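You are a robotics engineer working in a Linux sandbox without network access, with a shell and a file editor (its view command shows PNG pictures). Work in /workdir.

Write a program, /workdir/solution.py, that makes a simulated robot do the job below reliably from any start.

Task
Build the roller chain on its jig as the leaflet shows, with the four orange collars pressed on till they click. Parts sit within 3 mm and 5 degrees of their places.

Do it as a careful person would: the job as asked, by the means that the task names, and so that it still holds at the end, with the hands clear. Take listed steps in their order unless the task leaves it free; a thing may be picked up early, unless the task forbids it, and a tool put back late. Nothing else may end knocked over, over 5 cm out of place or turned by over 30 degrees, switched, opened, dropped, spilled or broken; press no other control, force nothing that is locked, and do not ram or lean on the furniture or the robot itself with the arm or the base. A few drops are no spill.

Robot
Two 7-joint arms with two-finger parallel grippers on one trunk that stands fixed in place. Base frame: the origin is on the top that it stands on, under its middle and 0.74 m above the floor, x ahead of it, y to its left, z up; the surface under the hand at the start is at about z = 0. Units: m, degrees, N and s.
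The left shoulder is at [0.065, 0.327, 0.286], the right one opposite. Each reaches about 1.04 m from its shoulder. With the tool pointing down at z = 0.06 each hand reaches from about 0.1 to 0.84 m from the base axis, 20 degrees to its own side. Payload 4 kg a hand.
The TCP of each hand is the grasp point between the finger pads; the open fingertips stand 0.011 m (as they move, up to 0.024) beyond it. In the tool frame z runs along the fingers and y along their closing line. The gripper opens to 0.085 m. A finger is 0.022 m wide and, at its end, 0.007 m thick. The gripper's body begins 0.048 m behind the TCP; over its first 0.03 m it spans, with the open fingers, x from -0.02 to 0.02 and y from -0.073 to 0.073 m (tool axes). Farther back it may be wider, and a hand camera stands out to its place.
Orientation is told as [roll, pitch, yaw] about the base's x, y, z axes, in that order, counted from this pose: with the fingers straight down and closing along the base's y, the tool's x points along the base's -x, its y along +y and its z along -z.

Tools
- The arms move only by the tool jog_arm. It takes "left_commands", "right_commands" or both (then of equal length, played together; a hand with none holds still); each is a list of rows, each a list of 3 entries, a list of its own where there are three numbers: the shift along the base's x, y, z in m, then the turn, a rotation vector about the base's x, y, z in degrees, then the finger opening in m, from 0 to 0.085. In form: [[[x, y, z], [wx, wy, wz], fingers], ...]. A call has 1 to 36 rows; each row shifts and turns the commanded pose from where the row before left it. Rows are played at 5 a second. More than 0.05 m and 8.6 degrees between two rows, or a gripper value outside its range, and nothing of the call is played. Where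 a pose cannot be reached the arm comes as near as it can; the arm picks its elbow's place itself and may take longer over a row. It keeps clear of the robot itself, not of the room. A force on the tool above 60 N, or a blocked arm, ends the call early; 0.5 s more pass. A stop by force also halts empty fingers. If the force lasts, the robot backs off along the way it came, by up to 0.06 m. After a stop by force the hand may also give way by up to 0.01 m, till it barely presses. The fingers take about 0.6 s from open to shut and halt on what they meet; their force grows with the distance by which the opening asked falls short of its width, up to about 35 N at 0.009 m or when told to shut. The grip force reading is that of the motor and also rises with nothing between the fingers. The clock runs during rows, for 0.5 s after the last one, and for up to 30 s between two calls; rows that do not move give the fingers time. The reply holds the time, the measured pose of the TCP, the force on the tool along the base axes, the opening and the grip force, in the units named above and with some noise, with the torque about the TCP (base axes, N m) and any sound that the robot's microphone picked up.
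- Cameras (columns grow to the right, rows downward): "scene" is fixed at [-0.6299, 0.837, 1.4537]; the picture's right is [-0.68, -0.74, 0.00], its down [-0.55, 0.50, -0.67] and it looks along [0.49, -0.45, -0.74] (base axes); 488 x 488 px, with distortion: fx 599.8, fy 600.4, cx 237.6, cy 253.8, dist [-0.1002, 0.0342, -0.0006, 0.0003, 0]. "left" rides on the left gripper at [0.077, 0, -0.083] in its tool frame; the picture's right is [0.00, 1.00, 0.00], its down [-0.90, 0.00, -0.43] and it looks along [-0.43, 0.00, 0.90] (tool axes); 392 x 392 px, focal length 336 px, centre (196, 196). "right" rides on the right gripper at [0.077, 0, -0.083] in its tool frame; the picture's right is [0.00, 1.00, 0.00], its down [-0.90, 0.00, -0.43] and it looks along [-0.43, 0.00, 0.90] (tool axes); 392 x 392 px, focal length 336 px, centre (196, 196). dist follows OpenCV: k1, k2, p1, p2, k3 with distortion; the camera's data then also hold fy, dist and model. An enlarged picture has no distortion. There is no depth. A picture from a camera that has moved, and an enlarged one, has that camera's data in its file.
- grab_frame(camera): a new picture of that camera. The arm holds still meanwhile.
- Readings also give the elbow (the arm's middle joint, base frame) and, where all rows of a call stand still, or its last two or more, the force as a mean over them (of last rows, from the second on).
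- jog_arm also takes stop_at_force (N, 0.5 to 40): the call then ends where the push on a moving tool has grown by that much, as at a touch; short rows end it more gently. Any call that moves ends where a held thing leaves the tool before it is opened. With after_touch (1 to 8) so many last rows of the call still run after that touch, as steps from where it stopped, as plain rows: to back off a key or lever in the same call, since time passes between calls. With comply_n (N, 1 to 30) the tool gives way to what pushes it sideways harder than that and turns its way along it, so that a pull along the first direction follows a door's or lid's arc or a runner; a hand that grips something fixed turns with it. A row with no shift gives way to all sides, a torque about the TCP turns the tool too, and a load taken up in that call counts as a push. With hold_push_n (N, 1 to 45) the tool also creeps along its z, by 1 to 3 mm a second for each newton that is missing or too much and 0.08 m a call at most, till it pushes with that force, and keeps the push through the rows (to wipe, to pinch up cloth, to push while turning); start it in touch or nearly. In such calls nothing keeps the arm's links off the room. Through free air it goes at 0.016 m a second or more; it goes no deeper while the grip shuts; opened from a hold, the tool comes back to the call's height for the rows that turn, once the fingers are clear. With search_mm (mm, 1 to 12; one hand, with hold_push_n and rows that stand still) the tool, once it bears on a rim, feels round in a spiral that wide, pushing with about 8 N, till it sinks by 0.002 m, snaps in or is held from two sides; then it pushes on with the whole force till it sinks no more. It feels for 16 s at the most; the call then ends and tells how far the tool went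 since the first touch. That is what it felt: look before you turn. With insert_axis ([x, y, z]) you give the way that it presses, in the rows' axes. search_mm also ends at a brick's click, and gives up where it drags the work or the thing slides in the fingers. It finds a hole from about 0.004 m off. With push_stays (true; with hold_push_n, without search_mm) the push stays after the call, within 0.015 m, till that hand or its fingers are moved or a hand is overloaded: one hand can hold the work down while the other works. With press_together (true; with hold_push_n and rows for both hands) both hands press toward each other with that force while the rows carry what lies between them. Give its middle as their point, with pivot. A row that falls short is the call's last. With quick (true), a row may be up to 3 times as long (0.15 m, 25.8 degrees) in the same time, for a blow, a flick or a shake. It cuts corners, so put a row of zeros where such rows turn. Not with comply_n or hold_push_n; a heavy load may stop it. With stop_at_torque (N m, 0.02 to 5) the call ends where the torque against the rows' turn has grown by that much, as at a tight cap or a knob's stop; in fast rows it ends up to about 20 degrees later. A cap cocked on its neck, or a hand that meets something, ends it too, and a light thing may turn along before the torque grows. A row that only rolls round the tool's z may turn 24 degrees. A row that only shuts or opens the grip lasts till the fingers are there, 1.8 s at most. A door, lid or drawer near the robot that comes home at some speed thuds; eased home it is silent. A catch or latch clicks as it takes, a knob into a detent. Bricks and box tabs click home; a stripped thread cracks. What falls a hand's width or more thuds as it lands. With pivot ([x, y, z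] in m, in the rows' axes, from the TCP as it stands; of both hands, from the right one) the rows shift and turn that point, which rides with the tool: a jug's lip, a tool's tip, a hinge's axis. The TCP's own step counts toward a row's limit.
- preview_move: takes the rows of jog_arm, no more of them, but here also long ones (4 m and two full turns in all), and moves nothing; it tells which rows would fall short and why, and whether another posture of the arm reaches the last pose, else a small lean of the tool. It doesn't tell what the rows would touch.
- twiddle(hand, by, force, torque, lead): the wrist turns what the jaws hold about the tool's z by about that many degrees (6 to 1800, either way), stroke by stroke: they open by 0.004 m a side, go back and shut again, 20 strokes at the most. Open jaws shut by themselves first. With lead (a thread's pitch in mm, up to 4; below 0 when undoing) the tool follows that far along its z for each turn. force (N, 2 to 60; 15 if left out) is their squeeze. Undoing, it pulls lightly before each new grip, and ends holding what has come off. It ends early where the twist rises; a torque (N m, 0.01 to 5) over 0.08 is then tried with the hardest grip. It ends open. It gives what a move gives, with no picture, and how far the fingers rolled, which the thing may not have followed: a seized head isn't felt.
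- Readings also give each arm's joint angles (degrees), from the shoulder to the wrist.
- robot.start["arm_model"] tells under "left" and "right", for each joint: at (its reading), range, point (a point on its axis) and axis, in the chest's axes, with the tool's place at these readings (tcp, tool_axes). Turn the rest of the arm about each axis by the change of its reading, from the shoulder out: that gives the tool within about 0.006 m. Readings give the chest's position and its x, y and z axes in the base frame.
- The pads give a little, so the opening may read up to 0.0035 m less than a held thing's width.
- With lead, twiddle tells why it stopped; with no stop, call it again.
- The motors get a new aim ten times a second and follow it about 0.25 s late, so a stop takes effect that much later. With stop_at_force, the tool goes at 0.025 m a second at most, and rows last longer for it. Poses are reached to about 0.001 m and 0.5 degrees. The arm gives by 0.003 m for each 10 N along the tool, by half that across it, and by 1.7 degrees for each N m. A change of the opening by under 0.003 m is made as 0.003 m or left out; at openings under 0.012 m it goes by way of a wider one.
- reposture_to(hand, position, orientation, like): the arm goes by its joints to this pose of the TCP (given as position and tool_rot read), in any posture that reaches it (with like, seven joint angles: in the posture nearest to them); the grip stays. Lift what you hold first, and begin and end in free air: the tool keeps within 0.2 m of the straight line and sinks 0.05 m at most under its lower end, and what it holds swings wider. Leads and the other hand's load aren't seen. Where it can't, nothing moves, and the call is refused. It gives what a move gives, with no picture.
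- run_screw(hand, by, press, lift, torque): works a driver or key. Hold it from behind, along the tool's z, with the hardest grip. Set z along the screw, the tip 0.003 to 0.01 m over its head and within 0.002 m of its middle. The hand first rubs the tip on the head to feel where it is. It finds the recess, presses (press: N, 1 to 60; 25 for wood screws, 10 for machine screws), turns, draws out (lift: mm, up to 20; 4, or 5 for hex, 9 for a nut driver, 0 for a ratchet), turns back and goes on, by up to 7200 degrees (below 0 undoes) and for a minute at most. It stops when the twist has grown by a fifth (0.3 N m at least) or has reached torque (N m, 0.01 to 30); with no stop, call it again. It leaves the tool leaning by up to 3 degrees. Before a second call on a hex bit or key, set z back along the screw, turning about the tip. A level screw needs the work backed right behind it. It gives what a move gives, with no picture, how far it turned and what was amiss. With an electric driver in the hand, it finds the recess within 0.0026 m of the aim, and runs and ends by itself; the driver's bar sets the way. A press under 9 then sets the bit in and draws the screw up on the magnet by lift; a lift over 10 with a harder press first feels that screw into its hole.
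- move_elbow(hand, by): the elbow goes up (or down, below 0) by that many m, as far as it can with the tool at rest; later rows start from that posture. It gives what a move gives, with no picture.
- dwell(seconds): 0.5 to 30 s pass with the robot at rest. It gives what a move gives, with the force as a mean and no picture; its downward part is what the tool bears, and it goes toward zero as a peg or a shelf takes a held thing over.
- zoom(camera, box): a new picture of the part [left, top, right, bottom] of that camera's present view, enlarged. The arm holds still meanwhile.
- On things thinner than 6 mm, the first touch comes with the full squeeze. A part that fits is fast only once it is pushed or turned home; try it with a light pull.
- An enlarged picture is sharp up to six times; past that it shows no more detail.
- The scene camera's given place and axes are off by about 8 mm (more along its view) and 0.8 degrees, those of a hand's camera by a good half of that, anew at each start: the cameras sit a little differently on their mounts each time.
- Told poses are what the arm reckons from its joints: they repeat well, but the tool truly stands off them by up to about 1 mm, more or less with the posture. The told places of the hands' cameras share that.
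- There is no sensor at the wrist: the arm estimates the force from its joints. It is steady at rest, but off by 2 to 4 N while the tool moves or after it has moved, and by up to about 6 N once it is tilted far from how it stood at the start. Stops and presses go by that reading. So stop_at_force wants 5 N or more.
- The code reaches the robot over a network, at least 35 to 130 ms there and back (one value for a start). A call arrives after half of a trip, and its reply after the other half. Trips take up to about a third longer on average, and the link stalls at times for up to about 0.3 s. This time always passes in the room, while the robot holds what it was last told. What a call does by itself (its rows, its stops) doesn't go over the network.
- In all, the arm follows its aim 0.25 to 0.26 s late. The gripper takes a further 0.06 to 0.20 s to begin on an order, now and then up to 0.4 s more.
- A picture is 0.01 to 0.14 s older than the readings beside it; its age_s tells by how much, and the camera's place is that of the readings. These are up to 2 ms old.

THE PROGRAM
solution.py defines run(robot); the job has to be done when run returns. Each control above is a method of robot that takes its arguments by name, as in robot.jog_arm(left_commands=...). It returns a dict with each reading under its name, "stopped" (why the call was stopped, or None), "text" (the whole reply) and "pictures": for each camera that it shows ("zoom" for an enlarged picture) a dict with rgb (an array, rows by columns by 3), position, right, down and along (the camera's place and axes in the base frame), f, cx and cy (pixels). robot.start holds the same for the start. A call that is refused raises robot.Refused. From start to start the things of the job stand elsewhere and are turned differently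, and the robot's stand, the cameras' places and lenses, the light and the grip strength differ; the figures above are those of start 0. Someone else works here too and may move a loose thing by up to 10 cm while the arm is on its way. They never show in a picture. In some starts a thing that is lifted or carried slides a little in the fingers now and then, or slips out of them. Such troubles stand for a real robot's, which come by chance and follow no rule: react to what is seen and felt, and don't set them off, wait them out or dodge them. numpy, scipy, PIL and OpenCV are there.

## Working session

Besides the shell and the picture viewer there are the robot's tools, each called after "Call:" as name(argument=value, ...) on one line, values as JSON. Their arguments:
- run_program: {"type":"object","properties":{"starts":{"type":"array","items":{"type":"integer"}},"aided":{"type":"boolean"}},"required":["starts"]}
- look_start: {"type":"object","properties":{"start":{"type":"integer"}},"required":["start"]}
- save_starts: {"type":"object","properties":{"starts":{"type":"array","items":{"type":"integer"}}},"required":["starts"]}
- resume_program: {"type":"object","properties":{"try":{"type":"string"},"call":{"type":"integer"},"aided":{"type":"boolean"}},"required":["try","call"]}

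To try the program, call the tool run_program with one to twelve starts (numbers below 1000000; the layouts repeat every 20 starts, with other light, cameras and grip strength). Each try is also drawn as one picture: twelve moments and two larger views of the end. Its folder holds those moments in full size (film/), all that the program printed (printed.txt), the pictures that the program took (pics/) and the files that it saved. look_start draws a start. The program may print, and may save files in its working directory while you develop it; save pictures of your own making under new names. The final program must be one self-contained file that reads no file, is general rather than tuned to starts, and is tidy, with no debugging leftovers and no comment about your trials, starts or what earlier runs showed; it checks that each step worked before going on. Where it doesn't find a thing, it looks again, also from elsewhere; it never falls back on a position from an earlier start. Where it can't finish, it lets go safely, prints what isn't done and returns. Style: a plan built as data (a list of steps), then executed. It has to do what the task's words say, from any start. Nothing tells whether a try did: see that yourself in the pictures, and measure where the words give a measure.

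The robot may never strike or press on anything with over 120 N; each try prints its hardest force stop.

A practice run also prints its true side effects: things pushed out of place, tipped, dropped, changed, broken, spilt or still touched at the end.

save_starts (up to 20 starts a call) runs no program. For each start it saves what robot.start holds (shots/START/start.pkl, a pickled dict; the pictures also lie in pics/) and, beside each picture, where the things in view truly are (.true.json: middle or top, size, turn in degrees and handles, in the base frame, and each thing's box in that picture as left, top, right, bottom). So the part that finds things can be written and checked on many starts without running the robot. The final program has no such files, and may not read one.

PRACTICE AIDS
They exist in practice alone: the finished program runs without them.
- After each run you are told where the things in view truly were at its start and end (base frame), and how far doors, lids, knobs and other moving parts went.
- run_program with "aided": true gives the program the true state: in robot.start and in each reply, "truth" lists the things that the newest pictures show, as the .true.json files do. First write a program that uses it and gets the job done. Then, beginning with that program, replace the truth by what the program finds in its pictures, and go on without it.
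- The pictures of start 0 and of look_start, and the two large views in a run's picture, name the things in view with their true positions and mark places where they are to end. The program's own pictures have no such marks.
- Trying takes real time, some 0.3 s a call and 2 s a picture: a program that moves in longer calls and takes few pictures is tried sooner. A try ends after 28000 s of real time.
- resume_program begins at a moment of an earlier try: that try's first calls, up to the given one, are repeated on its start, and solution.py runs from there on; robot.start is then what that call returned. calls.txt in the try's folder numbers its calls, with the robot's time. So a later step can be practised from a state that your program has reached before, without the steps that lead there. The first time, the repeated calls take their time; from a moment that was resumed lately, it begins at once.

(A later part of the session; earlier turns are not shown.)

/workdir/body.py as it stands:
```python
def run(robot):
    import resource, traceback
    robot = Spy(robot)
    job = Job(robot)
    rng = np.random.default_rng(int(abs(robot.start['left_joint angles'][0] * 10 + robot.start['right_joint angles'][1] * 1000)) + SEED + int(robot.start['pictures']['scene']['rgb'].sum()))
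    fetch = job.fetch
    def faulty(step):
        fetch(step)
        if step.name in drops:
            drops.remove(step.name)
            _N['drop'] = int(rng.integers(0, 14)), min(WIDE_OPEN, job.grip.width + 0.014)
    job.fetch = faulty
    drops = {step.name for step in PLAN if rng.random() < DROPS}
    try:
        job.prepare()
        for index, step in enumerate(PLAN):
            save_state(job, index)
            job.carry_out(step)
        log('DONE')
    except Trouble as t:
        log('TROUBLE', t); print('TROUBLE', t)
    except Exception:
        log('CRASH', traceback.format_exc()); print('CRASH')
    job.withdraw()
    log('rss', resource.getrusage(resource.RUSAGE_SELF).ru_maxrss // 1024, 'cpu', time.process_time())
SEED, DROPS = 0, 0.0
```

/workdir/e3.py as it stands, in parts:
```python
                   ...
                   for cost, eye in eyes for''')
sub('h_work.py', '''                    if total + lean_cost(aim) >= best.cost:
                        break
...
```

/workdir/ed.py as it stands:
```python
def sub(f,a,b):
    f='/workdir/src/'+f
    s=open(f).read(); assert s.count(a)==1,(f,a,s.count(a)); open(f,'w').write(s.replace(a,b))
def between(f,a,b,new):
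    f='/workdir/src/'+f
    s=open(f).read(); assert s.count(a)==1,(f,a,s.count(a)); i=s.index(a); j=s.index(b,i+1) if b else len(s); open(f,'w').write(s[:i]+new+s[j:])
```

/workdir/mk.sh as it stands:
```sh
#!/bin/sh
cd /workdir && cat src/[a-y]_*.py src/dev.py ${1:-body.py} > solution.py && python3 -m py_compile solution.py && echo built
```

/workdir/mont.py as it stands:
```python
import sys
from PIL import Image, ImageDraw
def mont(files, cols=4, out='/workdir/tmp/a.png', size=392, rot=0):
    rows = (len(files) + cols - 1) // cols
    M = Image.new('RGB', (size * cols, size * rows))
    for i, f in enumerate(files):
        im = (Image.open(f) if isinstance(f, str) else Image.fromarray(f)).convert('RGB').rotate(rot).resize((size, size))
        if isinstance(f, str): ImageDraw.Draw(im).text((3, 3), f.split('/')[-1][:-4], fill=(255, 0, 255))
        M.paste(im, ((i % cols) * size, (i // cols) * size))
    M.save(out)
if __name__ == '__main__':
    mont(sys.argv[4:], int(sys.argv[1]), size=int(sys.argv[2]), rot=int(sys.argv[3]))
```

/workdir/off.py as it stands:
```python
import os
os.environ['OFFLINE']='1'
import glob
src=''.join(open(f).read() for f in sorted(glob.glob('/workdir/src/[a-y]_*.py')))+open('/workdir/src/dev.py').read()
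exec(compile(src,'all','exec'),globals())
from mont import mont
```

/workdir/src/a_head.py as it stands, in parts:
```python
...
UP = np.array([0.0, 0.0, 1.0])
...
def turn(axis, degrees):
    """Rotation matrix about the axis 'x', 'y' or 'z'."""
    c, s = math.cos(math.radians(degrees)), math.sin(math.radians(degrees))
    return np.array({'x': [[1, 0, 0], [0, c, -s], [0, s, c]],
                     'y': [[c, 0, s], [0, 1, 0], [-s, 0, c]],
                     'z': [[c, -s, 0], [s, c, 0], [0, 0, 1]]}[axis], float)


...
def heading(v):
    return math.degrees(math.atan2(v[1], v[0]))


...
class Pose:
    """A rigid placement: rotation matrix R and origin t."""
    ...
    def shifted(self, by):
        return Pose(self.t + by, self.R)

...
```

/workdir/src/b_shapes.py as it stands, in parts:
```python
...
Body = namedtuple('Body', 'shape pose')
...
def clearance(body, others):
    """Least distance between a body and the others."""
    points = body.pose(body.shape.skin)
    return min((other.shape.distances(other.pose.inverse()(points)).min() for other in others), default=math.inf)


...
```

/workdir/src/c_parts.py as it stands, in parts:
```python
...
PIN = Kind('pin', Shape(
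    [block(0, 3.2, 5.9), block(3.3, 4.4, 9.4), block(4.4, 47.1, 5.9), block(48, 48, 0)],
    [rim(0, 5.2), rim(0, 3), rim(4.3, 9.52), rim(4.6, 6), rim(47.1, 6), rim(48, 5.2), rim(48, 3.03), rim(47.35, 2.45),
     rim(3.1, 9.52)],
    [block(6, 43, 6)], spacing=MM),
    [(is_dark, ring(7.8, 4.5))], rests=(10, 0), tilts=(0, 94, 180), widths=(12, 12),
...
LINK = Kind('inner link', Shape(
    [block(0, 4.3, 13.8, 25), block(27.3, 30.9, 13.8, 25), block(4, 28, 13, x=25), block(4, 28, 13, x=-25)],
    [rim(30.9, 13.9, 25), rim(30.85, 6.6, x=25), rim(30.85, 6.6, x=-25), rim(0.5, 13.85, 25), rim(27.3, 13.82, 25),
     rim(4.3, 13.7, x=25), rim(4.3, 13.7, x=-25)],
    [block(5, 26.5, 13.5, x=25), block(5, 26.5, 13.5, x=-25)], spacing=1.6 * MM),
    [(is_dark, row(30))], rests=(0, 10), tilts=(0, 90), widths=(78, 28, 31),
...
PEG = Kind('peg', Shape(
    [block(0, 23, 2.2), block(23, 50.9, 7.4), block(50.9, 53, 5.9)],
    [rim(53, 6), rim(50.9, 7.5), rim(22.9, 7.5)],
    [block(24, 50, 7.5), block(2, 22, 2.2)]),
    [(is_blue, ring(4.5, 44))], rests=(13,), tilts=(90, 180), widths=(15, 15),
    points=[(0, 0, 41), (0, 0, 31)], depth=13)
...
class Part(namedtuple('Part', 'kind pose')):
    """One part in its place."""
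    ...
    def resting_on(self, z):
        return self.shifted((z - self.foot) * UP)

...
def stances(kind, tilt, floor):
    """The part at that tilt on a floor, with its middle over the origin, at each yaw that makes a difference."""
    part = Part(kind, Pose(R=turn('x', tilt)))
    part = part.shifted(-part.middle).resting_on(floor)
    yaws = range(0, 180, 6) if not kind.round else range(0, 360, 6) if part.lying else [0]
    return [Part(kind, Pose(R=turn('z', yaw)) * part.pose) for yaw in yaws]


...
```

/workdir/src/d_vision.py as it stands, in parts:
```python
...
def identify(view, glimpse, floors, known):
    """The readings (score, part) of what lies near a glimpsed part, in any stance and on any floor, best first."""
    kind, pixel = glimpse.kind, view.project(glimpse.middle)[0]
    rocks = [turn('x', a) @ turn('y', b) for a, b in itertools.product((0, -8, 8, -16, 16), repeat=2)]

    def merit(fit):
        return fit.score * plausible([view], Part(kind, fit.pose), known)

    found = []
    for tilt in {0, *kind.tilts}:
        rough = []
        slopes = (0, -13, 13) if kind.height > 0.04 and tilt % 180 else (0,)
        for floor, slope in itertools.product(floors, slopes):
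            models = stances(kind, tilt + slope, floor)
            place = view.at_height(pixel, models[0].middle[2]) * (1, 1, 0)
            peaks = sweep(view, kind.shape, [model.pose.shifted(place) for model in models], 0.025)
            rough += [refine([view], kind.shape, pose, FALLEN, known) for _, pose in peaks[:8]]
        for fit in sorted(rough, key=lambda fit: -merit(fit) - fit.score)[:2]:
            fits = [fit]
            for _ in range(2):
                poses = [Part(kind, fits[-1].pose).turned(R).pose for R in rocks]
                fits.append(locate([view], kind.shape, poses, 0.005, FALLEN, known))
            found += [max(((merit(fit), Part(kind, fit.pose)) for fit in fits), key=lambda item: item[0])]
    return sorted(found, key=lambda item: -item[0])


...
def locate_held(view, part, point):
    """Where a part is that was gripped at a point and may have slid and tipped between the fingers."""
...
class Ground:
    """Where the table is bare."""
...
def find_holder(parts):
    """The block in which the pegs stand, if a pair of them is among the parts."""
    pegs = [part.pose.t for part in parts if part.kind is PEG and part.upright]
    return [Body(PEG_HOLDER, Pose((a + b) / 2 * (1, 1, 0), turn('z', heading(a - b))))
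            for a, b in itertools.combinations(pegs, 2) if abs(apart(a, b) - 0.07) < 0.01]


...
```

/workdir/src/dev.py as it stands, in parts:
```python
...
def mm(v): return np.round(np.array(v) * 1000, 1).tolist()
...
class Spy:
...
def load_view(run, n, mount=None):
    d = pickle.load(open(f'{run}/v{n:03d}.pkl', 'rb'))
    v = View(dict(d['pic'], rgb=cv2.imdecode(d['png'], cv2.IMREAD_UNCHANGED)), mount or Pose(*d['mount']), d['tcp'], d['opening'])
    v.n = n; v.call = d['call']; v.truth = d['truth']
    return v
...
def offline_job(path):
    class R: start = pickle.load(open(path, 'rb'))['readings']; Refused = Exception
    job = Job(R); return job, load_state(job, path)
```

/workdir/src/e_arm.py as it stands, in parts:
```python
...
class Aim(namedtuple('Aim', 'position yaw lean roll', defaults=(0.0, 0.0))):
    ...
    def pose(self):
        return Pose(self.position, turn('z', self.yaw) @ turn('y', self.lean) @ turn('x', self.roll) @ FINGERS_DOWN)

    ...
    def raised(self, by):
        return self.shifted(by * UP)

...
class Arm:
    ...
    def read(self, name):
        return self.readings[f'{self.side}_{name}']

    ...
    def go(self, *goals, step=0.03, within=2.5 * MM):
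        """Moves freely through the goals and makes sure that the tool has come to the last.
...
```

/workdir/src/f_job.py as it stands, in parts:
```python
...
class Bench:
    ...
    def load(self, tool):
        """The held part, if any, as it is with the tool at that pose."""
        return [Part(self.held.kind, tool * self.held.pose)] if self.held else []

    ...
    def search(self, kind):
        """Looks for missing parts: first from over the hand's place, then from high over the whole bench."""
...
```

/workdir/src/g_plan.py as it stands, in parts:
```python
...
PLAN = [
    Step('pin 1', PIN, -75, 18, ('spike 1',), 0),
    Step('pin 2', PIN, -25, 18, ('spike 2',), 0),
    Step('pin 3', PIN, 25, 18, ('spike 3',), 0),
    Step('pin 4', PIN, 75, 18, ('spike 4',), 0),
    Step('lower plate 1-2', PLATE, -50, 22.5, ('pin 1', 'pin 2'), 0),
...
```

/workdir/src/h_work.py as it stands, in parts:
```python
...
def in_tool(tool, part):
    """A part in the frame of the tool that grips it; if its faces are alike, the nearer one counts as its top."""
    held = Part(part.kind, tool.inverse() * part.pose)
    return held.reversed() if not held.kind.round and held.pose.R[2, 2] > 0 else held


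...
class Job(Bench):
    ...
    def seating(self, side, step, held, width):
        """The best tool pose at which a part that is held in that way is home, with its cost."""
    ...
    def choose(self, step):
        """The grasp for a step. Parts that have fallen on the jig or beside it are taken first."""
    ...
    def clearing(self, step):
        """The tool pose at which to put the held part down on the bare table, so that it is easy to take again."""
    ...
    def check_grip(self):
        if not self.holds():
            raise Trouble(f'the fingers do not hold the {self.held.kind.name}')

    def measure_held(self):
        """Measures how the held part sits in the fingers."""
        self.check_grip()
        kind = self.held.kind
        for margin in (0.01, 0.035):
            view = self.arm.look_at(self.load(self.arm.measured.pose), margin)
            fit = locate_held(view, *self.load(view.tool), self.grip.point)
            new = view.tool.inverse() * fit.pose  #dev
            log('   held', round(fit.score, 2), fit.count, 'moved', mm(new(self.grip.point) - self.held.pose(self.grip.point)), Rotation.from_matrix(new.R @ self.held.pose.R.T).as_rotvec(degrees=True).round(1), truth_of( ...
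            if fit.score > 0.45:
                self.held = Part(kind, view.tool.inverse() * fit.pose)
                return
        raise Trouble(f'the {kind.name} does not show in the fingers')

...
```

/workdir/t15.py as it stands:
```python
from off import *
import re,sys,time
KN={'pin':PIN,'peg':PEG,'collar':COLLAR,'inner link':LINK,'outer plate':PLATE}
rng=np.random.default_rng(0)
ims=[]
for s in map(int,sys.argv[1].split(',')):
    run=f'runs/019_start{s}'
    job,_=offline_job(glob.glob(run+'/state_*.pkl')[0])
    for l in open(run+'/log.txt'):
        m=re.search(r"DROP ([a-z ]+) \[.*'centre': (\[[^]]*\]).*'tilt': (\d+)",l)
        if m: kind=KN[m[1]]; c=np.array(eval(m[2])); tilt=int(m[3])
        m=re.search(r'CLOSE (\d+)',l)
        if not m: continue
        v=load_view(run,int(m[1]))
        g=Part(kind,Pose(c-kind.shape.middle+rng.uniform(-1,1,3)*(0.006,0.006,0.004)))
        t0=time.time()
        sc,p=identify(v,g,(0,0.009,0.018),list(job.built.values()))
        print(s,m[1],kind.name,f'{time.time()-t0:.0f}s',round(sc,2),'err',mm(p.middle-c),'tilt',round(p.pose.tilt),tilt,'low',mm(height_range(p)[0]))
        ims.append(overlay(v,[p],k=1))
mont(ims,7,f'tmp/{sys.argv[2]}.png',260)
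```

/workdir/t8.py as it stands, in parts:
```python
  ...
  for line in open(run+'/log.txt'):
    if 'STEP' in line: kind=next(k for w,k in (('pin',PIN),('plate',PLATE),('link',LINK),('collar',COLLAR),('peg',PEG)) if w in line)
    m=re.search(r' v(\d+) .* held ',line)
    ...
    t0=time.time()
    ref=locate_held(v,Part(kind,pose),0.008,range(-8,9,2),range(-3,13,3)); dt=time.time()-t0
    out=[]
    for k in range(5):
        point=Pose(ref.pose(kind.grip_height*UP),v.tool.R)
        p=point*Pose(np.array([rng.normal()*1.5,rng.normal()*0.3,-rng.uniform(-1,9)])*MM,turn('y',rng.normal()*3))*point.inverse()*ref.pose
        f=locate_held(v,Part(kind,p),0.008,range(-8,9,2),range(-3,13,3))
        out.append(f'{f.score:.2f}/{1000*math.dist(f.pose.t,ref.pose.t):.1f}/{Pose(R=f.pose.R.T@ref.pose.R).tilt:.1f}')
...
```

```bash
cd /workdir && cat > t18.py <<'E'
from off import *
import re
rng=np.random.default_rng(int(sys.argv[1]))
def job_at(run,index):
    fs=sorted(glob.glob(run+'/state_*.pkl'),key=lambda f:int(re.search(r'state_(\d+)',f)[1]))
    job,_=offline_job(fs[index])
    job0,_=offline_job(fs[0])
    job.ground=Ground([load_view(run,k,job.arms['right' if k<8 else 'left'].mount) for k in range(16)])
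    job.holder=find_holder(job0.loose)
    return job
for run in sys.argv[2:]:
  for index,tilt in ((0,0),(4,0),(0,94),(7,90),(12,90),(12,180),(15,90)):
    job=job_at(run,index); step=PLAN[index]; kind=step.kind
    if tilt:
        old=[p for p in job.loose if p.kind is kind]
        job.loose.remove(old[0])
        for _ in range(100):
            ms=stances(kind,tilt,0.01 if kind is not LINK else 0); part=ms[rng.integers(len(ms))].shifted((old[0].middle+rng.normal(size=3)*0.03)*(1,1,0))
            if clearance(part,job.loose+job.fixed)>0.001: break
        for k,p in enumerate(old[1:]): job.loose.remove(p) if rng.random()<0.5 else job.stand.append(Body(p.shape,p.pose)) or job.loose.remove(p)
        job.loose.append(part)
    out=[]
    for n in range(5):
        t0=time.time()
        try: g=job.choose(step)
        except Trouble as e: out.append(str(e)); break
        job.arm=job.arms[g.side]; job.grip=g.grip; job.loose.remove(g.part); job.held=in_tool(g.aim.pose,g.part); job.arm.aim=g.aim
        c,aim=job.seating(g.side,step,job.held,g.grip.width)
        out.append(f'{g.side[0]} {g.cost:.0f} {g.aim} w{mm(g.grip.width)}/{mm(g.grip.opening)} {time.time()-t0:.0f}s')
        if aim: out.append(f'SEAT {aim}'); break
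        t0=time.time()
        import io,contextlib
        _LOG=sys.modules['off'].__dict__; keep=_LOG['_LOG']; _LOG['_LOG']=io.StringIO()
        aim=job.clearing(step); _LOG['_LOG']=keep
        part=job.load(aim.pose)[0]; job.held=None
        out.append(f'put {aim} tilt {part.pose.tilt:.0f} foot {mm(part.foot)} {time.time()-t0:.0f}s')
        if kind.round:
            t=min(kind.tilts,key=lambda t:abs(t-part.pose.tilt)); part=Part(kind,Pose(R=turn('z',heading(part.pose.R[:,2])+90)@turn('x',t))).resting_on(0).shifted((0,0,0)); part=part.shifted((job.load(aim.pose) or [None]) and (aim.position-part.middle)*(1,1,0))
        elif part.pose.tilt<40: part=Part(kind,Pose(part.pose.t*(1,1,0),turn('z',part.pose.yaw)))
        job.loose.append(part.resting_on(0))
    print(run[-2:],kind.name,tilt,' | '.join(out),flush=True)
E
(python3 t18.py 0 runs/018_start23 runs/018_start39 > tmp/p1.txt 2>&1 &  python3 t18.py 1 runs/018_start33 runs/018_start35 > tmp/p2.txt 2>&1; wait); cat tmp/p1.txt tmp/p2.txt
```

```text
23 pin 0 l 8 <[305.5, 310.1, 53.5] y-180.0 l-3.0 r0.0> w12.0/34.0 1s | SEAT <[270.4, -55.2, 62.0] y-179.7 l-2.9 r0.1>
23 outer plate 0 l 15 <[242.6, -236.8, 40.4] y79.2 l0.0 r0.0> w28.0/44.0 2s | SEAT <[269.8, -30.2, 42.9] y89.9 l-0.0 r-0.0>
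23 pin 94 no pin is known that an arm can take
23 inner link 90 r 150 <[384.6, -245.5, 19.3] y-156.0 l-33.0 r0.0> w78.0/85.0 5s | put <[427.2, 34.8, 22.9] y120.0 l52.0 r0.0> tilt 5 foot 6.6 3s | r 1 <[429.3, 31.2, 25.4] y-150.0 l0.0 r0.0> w28.0/44.0 0s | SEAT <[270.0, 19.6, 52.1] y-90.3 l-0.0 r0.0>
23 collar 90 l 234 <[172.6, 325.2, 38.2] y150.0 l-30.0 r0.0> w20.0/42.0 1s | put <[187.7, 545.6, 29.1] y150.0 l-28.0 r0.0> tilt 92 foot 0.5 9s | l 128 <[180.4, 549.7, 28.3] y-30.0 l-24.0 r0.0> w20.0/42.0 1s | put <[478.3, -55.6, 22.4] y60.0 l54.0 r0.0> tilt 12 foot 3.9 16s | l 3 <[478.3, -55.6, 25.9] y15.0 l0.0 r0.0> w20.0/42.0 2s | SEAT <[269.6, -5.3, 88.3] y15.0 l-0.0 r0.0>
23 collar 180 l 241 <[227.6, 354.0, 38.0] y-120.0 l-33.0 r0.0> w20.0/42.0 1s | put <[449.9, -81.6, 22.4] y-150.0 l54.0 r0.0> tilt 93 foot 5.5 3s | l 127 <[456.3, -77.9, 28.8] y-150.0 l-21.0 r0.0> w20.0/42.0 1s | put <[455.6, -78.3, 22.4] y-150.0 l54.0 r0.0> tilt 15 foot 3.5 17s | l 3 <[455.6, -78.3, 25.9] y-150.0 l0.0 r0.0> w20.0/42.0 1s | SEAT <[269.6, -5.3, 88.3] y-150.0 l-0.0 r0.0>
23 peg 90 l 58 <[276.7, 506.0, 36.7] y-84.0 l-45.0 r0.0> w15.0/37.0 7s | SEAT <[286.2, -45.2, 98.0] y30.0 l45.0 r-0.0>
39 pin 0 l 11 <[248.7, 570.2, 53.7] y-90.0 l-6.0 r0.0> w12.0/34.0 1s | SEAT <[270.6, 395.6, 61.9] y-165.5 l-6.1 r0.1>
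39 outer plate 0 l 30 <[197.0, 35.5, 39.8] y68.8 l-18.0 r0.0> w28.0/44.0 3s | SEAT <[269.8, 376.0, 44.7] y-90.2 l-18.0 r-0.1>
39 pin 94 l 141 <[269.9, 569.5, 38.1] y-144.0 l-39.0 r0.0> w12.0/21.0 3s | put <[431.6, 790.6, 40.0] y150.0 l54.0 r0.0> tilt 1 foot 0.5 2s | l 10 <[432.5, 791.1, 43.9] y-150.0 l-6.0 r0.0> w12.0/34.0 0s | SEAT <[270.6, 395.5, 61.9] y-165.0 l-6.0 r0.0>
39 inner link 90 l 92 <[330.0, -104.4, 19.3] y-18.0 l45.0 r0.0> w78.0/85.0 4s | SEAT <[275.0, 320.1, 42.5] y-179.8 l-45.0 r-0.0>
39 collar 90 l 131 <[186.2, 616.3, 38.8] y12.0 l-21.0 r0.0> w20.0/42.0 1s | put <[435.6, 788.3, 23.0] y150.0 l54.0 r0.0> tilt 15 foot 4.1 5s | l 13 <[434.8, 788.3, 26.9] y0.0 l-6.0 r0.0> w20.0/42.0 2s | SEAT <[270.1, 345.3, 89.3] y-165.0 l-6.0 r0.0>
39 collar 180 l 238 <[174.2, 568.3, 38.0] y165.0 l-33.0 r0.0> w20.0/42.0 2s | put <[429.9, 791.6, 23.0] y150.0 l54.0 r0.0> tilt 93 foot 5.8 3s | l 126 <[436.3, 787.9, 28.8] y150.0 l-21.0 r0.0> w20.0/42.0 1s | put <[435.6, 788.3, 23.0] y150.0 l54.0 r0.0> tilt 15 foot 4.1 5s | l 12 <[436.3, 787.9, 26.9] y150.0 l-6.0 r0.0> w20.0/42.0 1s | SEAT <[270.1, 345.1, 89.3] y-180.0 l-6.0 r0.0>
39 peg 90 l 188 <[315.6, 722.1, 36.0] y-126.0 l0.0 r0.0> w15.0/37.0 8s | put <[437.4, 787.2, 26.5] y150.0 l0.0 r0.0> tilt 90 foot 0.5 16s | l 53 <[415.6, 799.9, 25.6] y150.0 l51.0 r0.0> w15.0/37.0 5s | SEAT <[285.8, 385.7, 100.0] y150.0 l-39.0 r-0.0>
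33 pin 0 l 3 <[324.1, 454.4, 53.8] y-90.0 l0.0 r0.0> w12.0/34.0 0s | SEAT <[270.0, -55.1, 62.0] y-119.3 l0.1 r0.1>
33 outer plate 0 l 11 <[267.5, -255.6, 40.0] y80.0 l0.0 r0.0> w28.0/44.0 1s | SEAT <[270.1, -29.7, 42.9] y90.0 l-0.0 r-0.0>
33 pin 94 l 61 <[352.4, 481.4, 37.7] y-102.0 l-42.0 r0.0> w12.0/34.0 3s | SEAT <[290.5, -49.5, 58.1] y15.1 l52.0 r-0.0>
33 inner link 90 r 149 <[383.1, -357.6, 19.2] y-180.0 l-30.0 r0.0> w78.0/85.0 5s | put <[387.3, 74.7, 22.5] y120.0 l54.0 r0.0> tilt 6 foot 6.2 3s | r 2 <[389.2, 71.4, 25.4] y-150.0 l0.0 r0.0> w28.0/44.0 0s | SEAT <[270.0, 19.6, 52.1] y-89.9 l-0.0 r0.0>
33 collar 90 l 225 <[185.9, 345.4, 38.3] y-150.0 l-27.0 r0.0> w20.0/42.0 1s | put <[187.5, 535.7, 29.0] y150.0 l-26.0 r0.0> tilt 91 foot 0.5 8s | l 127 <[180.2, 539.9, 28.3] y-30.0 l-24.0 r0.0> w20.0/42.0 1s | put <[404.4, 541.7, 23.0] y-30.0 l54.0 r0.0> tilt 12 foot 4.5 14s | l 2 <[404.4, 541.7, 25.9] y-30.0 l0.0 r0.0> w20.0/42.0 1s | SEAT <[270.0, -5.8, 88.3] y0.1 l-0.0 r0.0>
33 collar 180 l 238 <[195.7, 326.5, 38.0] y-135.0 l-33.0 r0.0> w20.0/42.0 1s | put <[408.4, -20.1, 23.0] y-120.0 l54.0 r0.0> tilt 93 foot 5.8 3s | l 126 <[412.1, -13.7, 28.8] y-120.0 l-21.0 r0.0> w20.0/42.0 2s | put <[411.7, -14.4, 23.0] y-120.0 l54.0 r0.0> tilt 15 foot 4.1 19s | l 2 <[411.7, -14.4, 25.9] y-120.0 l0.0 r0.0> w20.0/42.0 1s | SEAT <[270.0, -5.8, 88.3] y-119.9 l-0.0 r0.0>
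33 peg 90 l 223 <[384.2, 351.7, 38.2] y-108.0 l18.0 r0.0> w15.0/24.0 12s | put <[470.0, 339.6, 32.5] y90.0 l4.0 r0.0> tilt 104 foot 0.5 14s | r 58 <[470.0, 314.4, 25.6] y-90.0 l51.0 r0.0> w15.0/37.0 8s | SEAT <[270.6, -36.4, 100.0] y-89.9 l-39.0 r-0.0>
35 pin 0 r 9 <[303.0, 310.2, 53.4] y150.0 l0.0 r0.0> w12.0/34.0 1s | SEAT <[220.0, 145.3, 62.0] y150.6 l0.1 r-0.1>
35 outer plate 0 r 37 <[262.0, -325.5, 38.9] y109.0 l-21.0 r0.0> w28.0/44.0 7s | SEAT <[220.4, 126.7, 44.8] y-90.0 l-21.0 r-0.0>
35 pin 94 l 216 <[265.4, 358.3, 37.9] y-174.0 l-9.0 r0.0> w12.0/21.0 4s | put <[422.8, 622.5, 29.4] y120.0 l0.0 r0.0> tilt 103 foot 0.5 14s | l 60 <[411.9, 641.3, 25.5] y120.0 l54.0 r0.0> w12.0/34.0 3s | SEAT <[229.7, 128.6, 62.4] y120.0 l-40.0 r-0.0>
35 inner link 90 l 83 <[318.5, -321.2, 18.8] y60.0 l54.0 r0.0> w78.0/85.0 5s | SEAT <[225.3, 69.9, 43.2] y-179.9 l-36.0 r0.0>
35 collar 90 l 189 <[260.6, 393.8, 39.9] y-138.0 l-9.0 r0.0> w20.0/42.0 1s | put <[302.8, 572.6, 25.1] y150.0 l-46.0 r0.0> tilt 53 foot 0.5 21s | l 127 <[296.4, 576.3, 28.8] y-30.0 l-21.0 r0.0> w20.0/42.0 1s | put <[444.4, 601.7, 23.3] y-30.0 l54.0 r0.0> tilt 15 foot 4.4 15s | l 2 <[444.4, 601.7, 25.9] y-30.0 l0.0 r0.0> w20.0/42.0 1s | SEAT <[220.3, 94.8, 88.3] y0.0 l-0.0 r0.0>
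35 collar 180 l 241 <[240.8, 419.9, 38.0] y-120.0 l-33.0 r0.0> w20.0/42.0 1s | put <[450.1, 598.4, 23.3] y-30.0 l54.0 r0.0> tilt 93 foot 6.5 4s | l 127 <[443.7, 602.1, 28.8] y-30.0 l-21.0 r0.0> w20.0/42.0 1s | put <[444.4, 601.7, 23.3] y-30.0 l54.0 r0.0> tilt 15 foot 4.4 13s | l 2 <[444.4, 601.7, 25.9] y-30.0 l0.0 r0.0> w20.0/42.0 1s | SEAT <[220.3, 94.8, 88.3] y0.0 l-0.0 r0.0>
35 peg 90 no peg is known that an arm can take
```

```bash
cd /workdir && python3 - <<'E'
from ed import *
sub('h_work.py','''        self.check_grip()
        arm.go(aim.raised(0.004)''','''        self.check_grip()
        self.tried = []
        arm.go(aim.raised(0.004)''')
s=open('t8.py').read()
s=s.replace("ref=locate_held(v,Part(kind,pose),0.008,range(-8,9,2),range(-3,13,3))","ref=locate_held(v,Part(kind,pose),kind.points[0])").replace("kind.grip_height*UP","kind.points[0]").replace("locate_held(v,Part(kind,p),0.008,range(-8,9,2),range(-3,13,3))","locate_held(v,Part(kind,p),kind.points[0])").replace("range(5)","range(2)").replace("if w in line)","if w in line); nn=0").replace("    if not m: continue\n","    if not m: continue\n    nn+=1\n    if nn>1: continue\n")
open('t8.py','w').write(s)
s=open('t15.py').read()
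s=s.replace("sc,p=identify(v,g,(0,0.009,0.018),list(job.built.values()))","sc,p=identify(v,g,(0,0.009,0.018),list(job.built.values()))[0]").replace("        v=load_view","        if kind not in (PIN,PEG): continue\n        v=load_view")
open('t15.py','w').write(s)
E
(python3 t8.py runs/018_start35 runs/018_start39 > tmp/p1.txt 2>&1 &  python3 t15.py 25,22 a > tmp/p2.txt 2>&1; wait); cat tmp/p1.txt tmp/p2.txt
```

```text
36 pin 0.82 188 [-0.4, 0.3, 0.9] 0.5 1 0.3s 0.82/0.1/0.0 0.82/0.2/0.1
42 pin 0.8 183 [0.2, -0.2, 0.6] 0.2 0 0.3s 0.80/0.0/0.0 0.80/0.0/0.0
48 pin 0.83 185 [0.2, -0.1, 0.8] 0.1 0 0.3s 0.83/0.1/0.1 0.83/0.1/0.1
54 pin 0.81 188 [-0.3, 0.1, 0.9] 0.3 0 0.3s 0.81/0.0/0.0 0.82/0.0/0.0
60 outer pl 0.88 132 [0.4, 0.6, -0.3] 0.2 0 0.2s 0.88/0.3/0.1 0.88/0.1/0.0
66 outer pl 0.86 132 [0.3, 0.4, -0.3] 0.2 0 0.2s 0.86/0.2/0.1 0.86/0.2/0.1
72 inner li 0.8 207 [0.6, 0.6, -0.1] 0.1 0 0.3s 0.79/0.1/0.2 0.80/0.1/0.2
78 inner li 0.79 209 [-0.2, 0.1, 0.8] 0.1 0 0.3s 0.79/0.1/0.1 0.79/0.1/0.1
84 inner li 0.82 216 [-0.1, -0.4, 0.0] 0.1 0 0.3s 0.82/0.1/0.1 0.82/0.0/0.0
90 outer pl 0.84 127 [0.5, -0.5, 0.2] 0.3 1 0.2s 0.83/0.3/0.1 0.83/0.4/0.3
96 outer pl 0.87 132 [0.1, 0.5, 0.4] 0.5 1 0.2s 0.87/0.2/0.1 0.87/0.1/0.0
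102 collar 0.85 144 [0.3, -0.0, -0.7] 0.7 1 0.2s 0.85/0.0/0.3 0.84/0.0/0.3
108 collar 0.88 140 [-0.3, -0.1, 0.3] 0.6 1 0.2s 0.88/0.1/0.2 0.88/0.2/0.2
114 collar 0.88 146 [0.1, -0.0, 0.6] 4.9 5 0.2s 0.89/0.2/0.3 0.89/0.0/0.3
120 collar 0.84 144 [0.4, 0.4, 0.1] 1.5 2 0.2s 0.85/0.5/0.4 0.85/0.3/0.4
126 peg 0.77 94 [-0.0, 0.0, 0.2] 0.3 1 0.2s 0.77/0.0/0.0 0.77/0.0/0.0
132 peg 0.79 93 [-0.4, -0.6, 0.1] 0.7 1 0.2s 0.79/0.0/0.0 0.79/0.0/0.0
35 pin 0.83 196 [-0.7, 0.2, 0.2] 0.4 0 0.2s 0.83/0.0/0.0 0.83/0.1/0.1
41 pin 0.84 197 [-0.6, -0.4, -0.4] 0.3 0 0.3s 0.84/0.0/0.0 0.84/0.0/0.0
47 pin 0.83 203 [-0.7, -0.6, -0.3] 0.3 1 0.3s 0.82/0.2/0.1 0.82/0.0/0.0
53 pin 0.82 192 [-0.9, 0.1, -0.2] 0.5 0 0.3s 0.82/0.1/0.1 0.82/0.0/0.0
59 outer pl 0.88 132 [-0.0, -0.2, 0.6] 0.6 1 0.2s 0.88/0.3/0.1 0.88/0.5/0.2
65 outer pl 0.79 129 [0.2, -0.3, -0.1] 0.3 0 0.2s 0.79/0.0/0.1 0.79/0.1/0.1
71 inner li 0.83 208 [-0.3, 0.4, -0.8] 0.2 1 0.3s 0.83/0.0/0.0 0.83/0.0/0.0
77 inner li 0.79 222 [0.3, 0.2, -0.0] 0.5 0 0.3s 0.79/0.1/0.1 0.79/0.0/0.0
83 inner li 0.77 205 [-0.3, 0.4, 0.4] 0.3 0 0.3s 0.76/0.0/0.0 0.76/0.1/0.1
89 outer pl 0.91 130 [-0.8, 0.1, -0.4] 0.4 0 0.1s 0.92/0.2/0.2 0.91/0.7/0.3
95 outer pl 0.94 132 [-0.5, -0.3, 0.4] 0.9 1 0.2s 0.94/0.0/0.2 0.94/0.0/0.2
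101 collar 0.8 141 [-0.5, 0.4, -0.8] 0.5 1 0.2s 0.81/0.1/0.2 0.80/0.3/0.3
107 collar 0.82 159 [-0.5, -0.1, -0.7] 4.2 5 0.2s 0.83/0.2/0.7 0.82/0.1/0.7
125 peg 0.78 93 [0.0, 0.3, -0.5] 0.1 0 0.2s 0.78/0.2/0.1 0.78/0.2/0.1
131 peg 0.77 93 [-0.2, -0.5, -0.2] 0.3 0 0.2s 0.77/0.0/0.0 0.77/0.0/0.0
25 45 peg 6s 0.8 err [0.3, 0.4, 0.1] tilt 90 90 low 9.8
25 46 peg 6s 0.78 err [0.5, 0.7, -0.2] tilt 90 90 low 9.6
25 67 pin 7s 0.68 err [0.3, 0.0, -0.3] tilt 97 94 low -0.9
25 68 pin 7s 0.74 err [-0.1, 0.6, -1.7] tilt 94 94 low -1.8
25 95 pin 8s 0.79 err [-0.4, 0.8, -1.8] tilt 108 107 low -1.6
22 40 pin 9s 0.66 err [-0.6, 0.8, -2.2] tilt 91 90 low 12.8
22 69 pin 8s 0.63 err [-0.1, 0.6, -2.6] tilt 94 94 low 15.9
22 76 peg 6s 0.81 err [-0.6, -0.0, -2.0] tilt 0 0 low 11.5
```

```bash
cd /workdir && sed -i 's/^SEED, DROPS = .*/SEED, DROPS = 0, 0.25/' body.py && ./mk.sh && df -h /workdir | tail -1 && du -sh runs
```

```text
built
/dev/vda        252G  2.3G   79G   3% /
827M	runs
```

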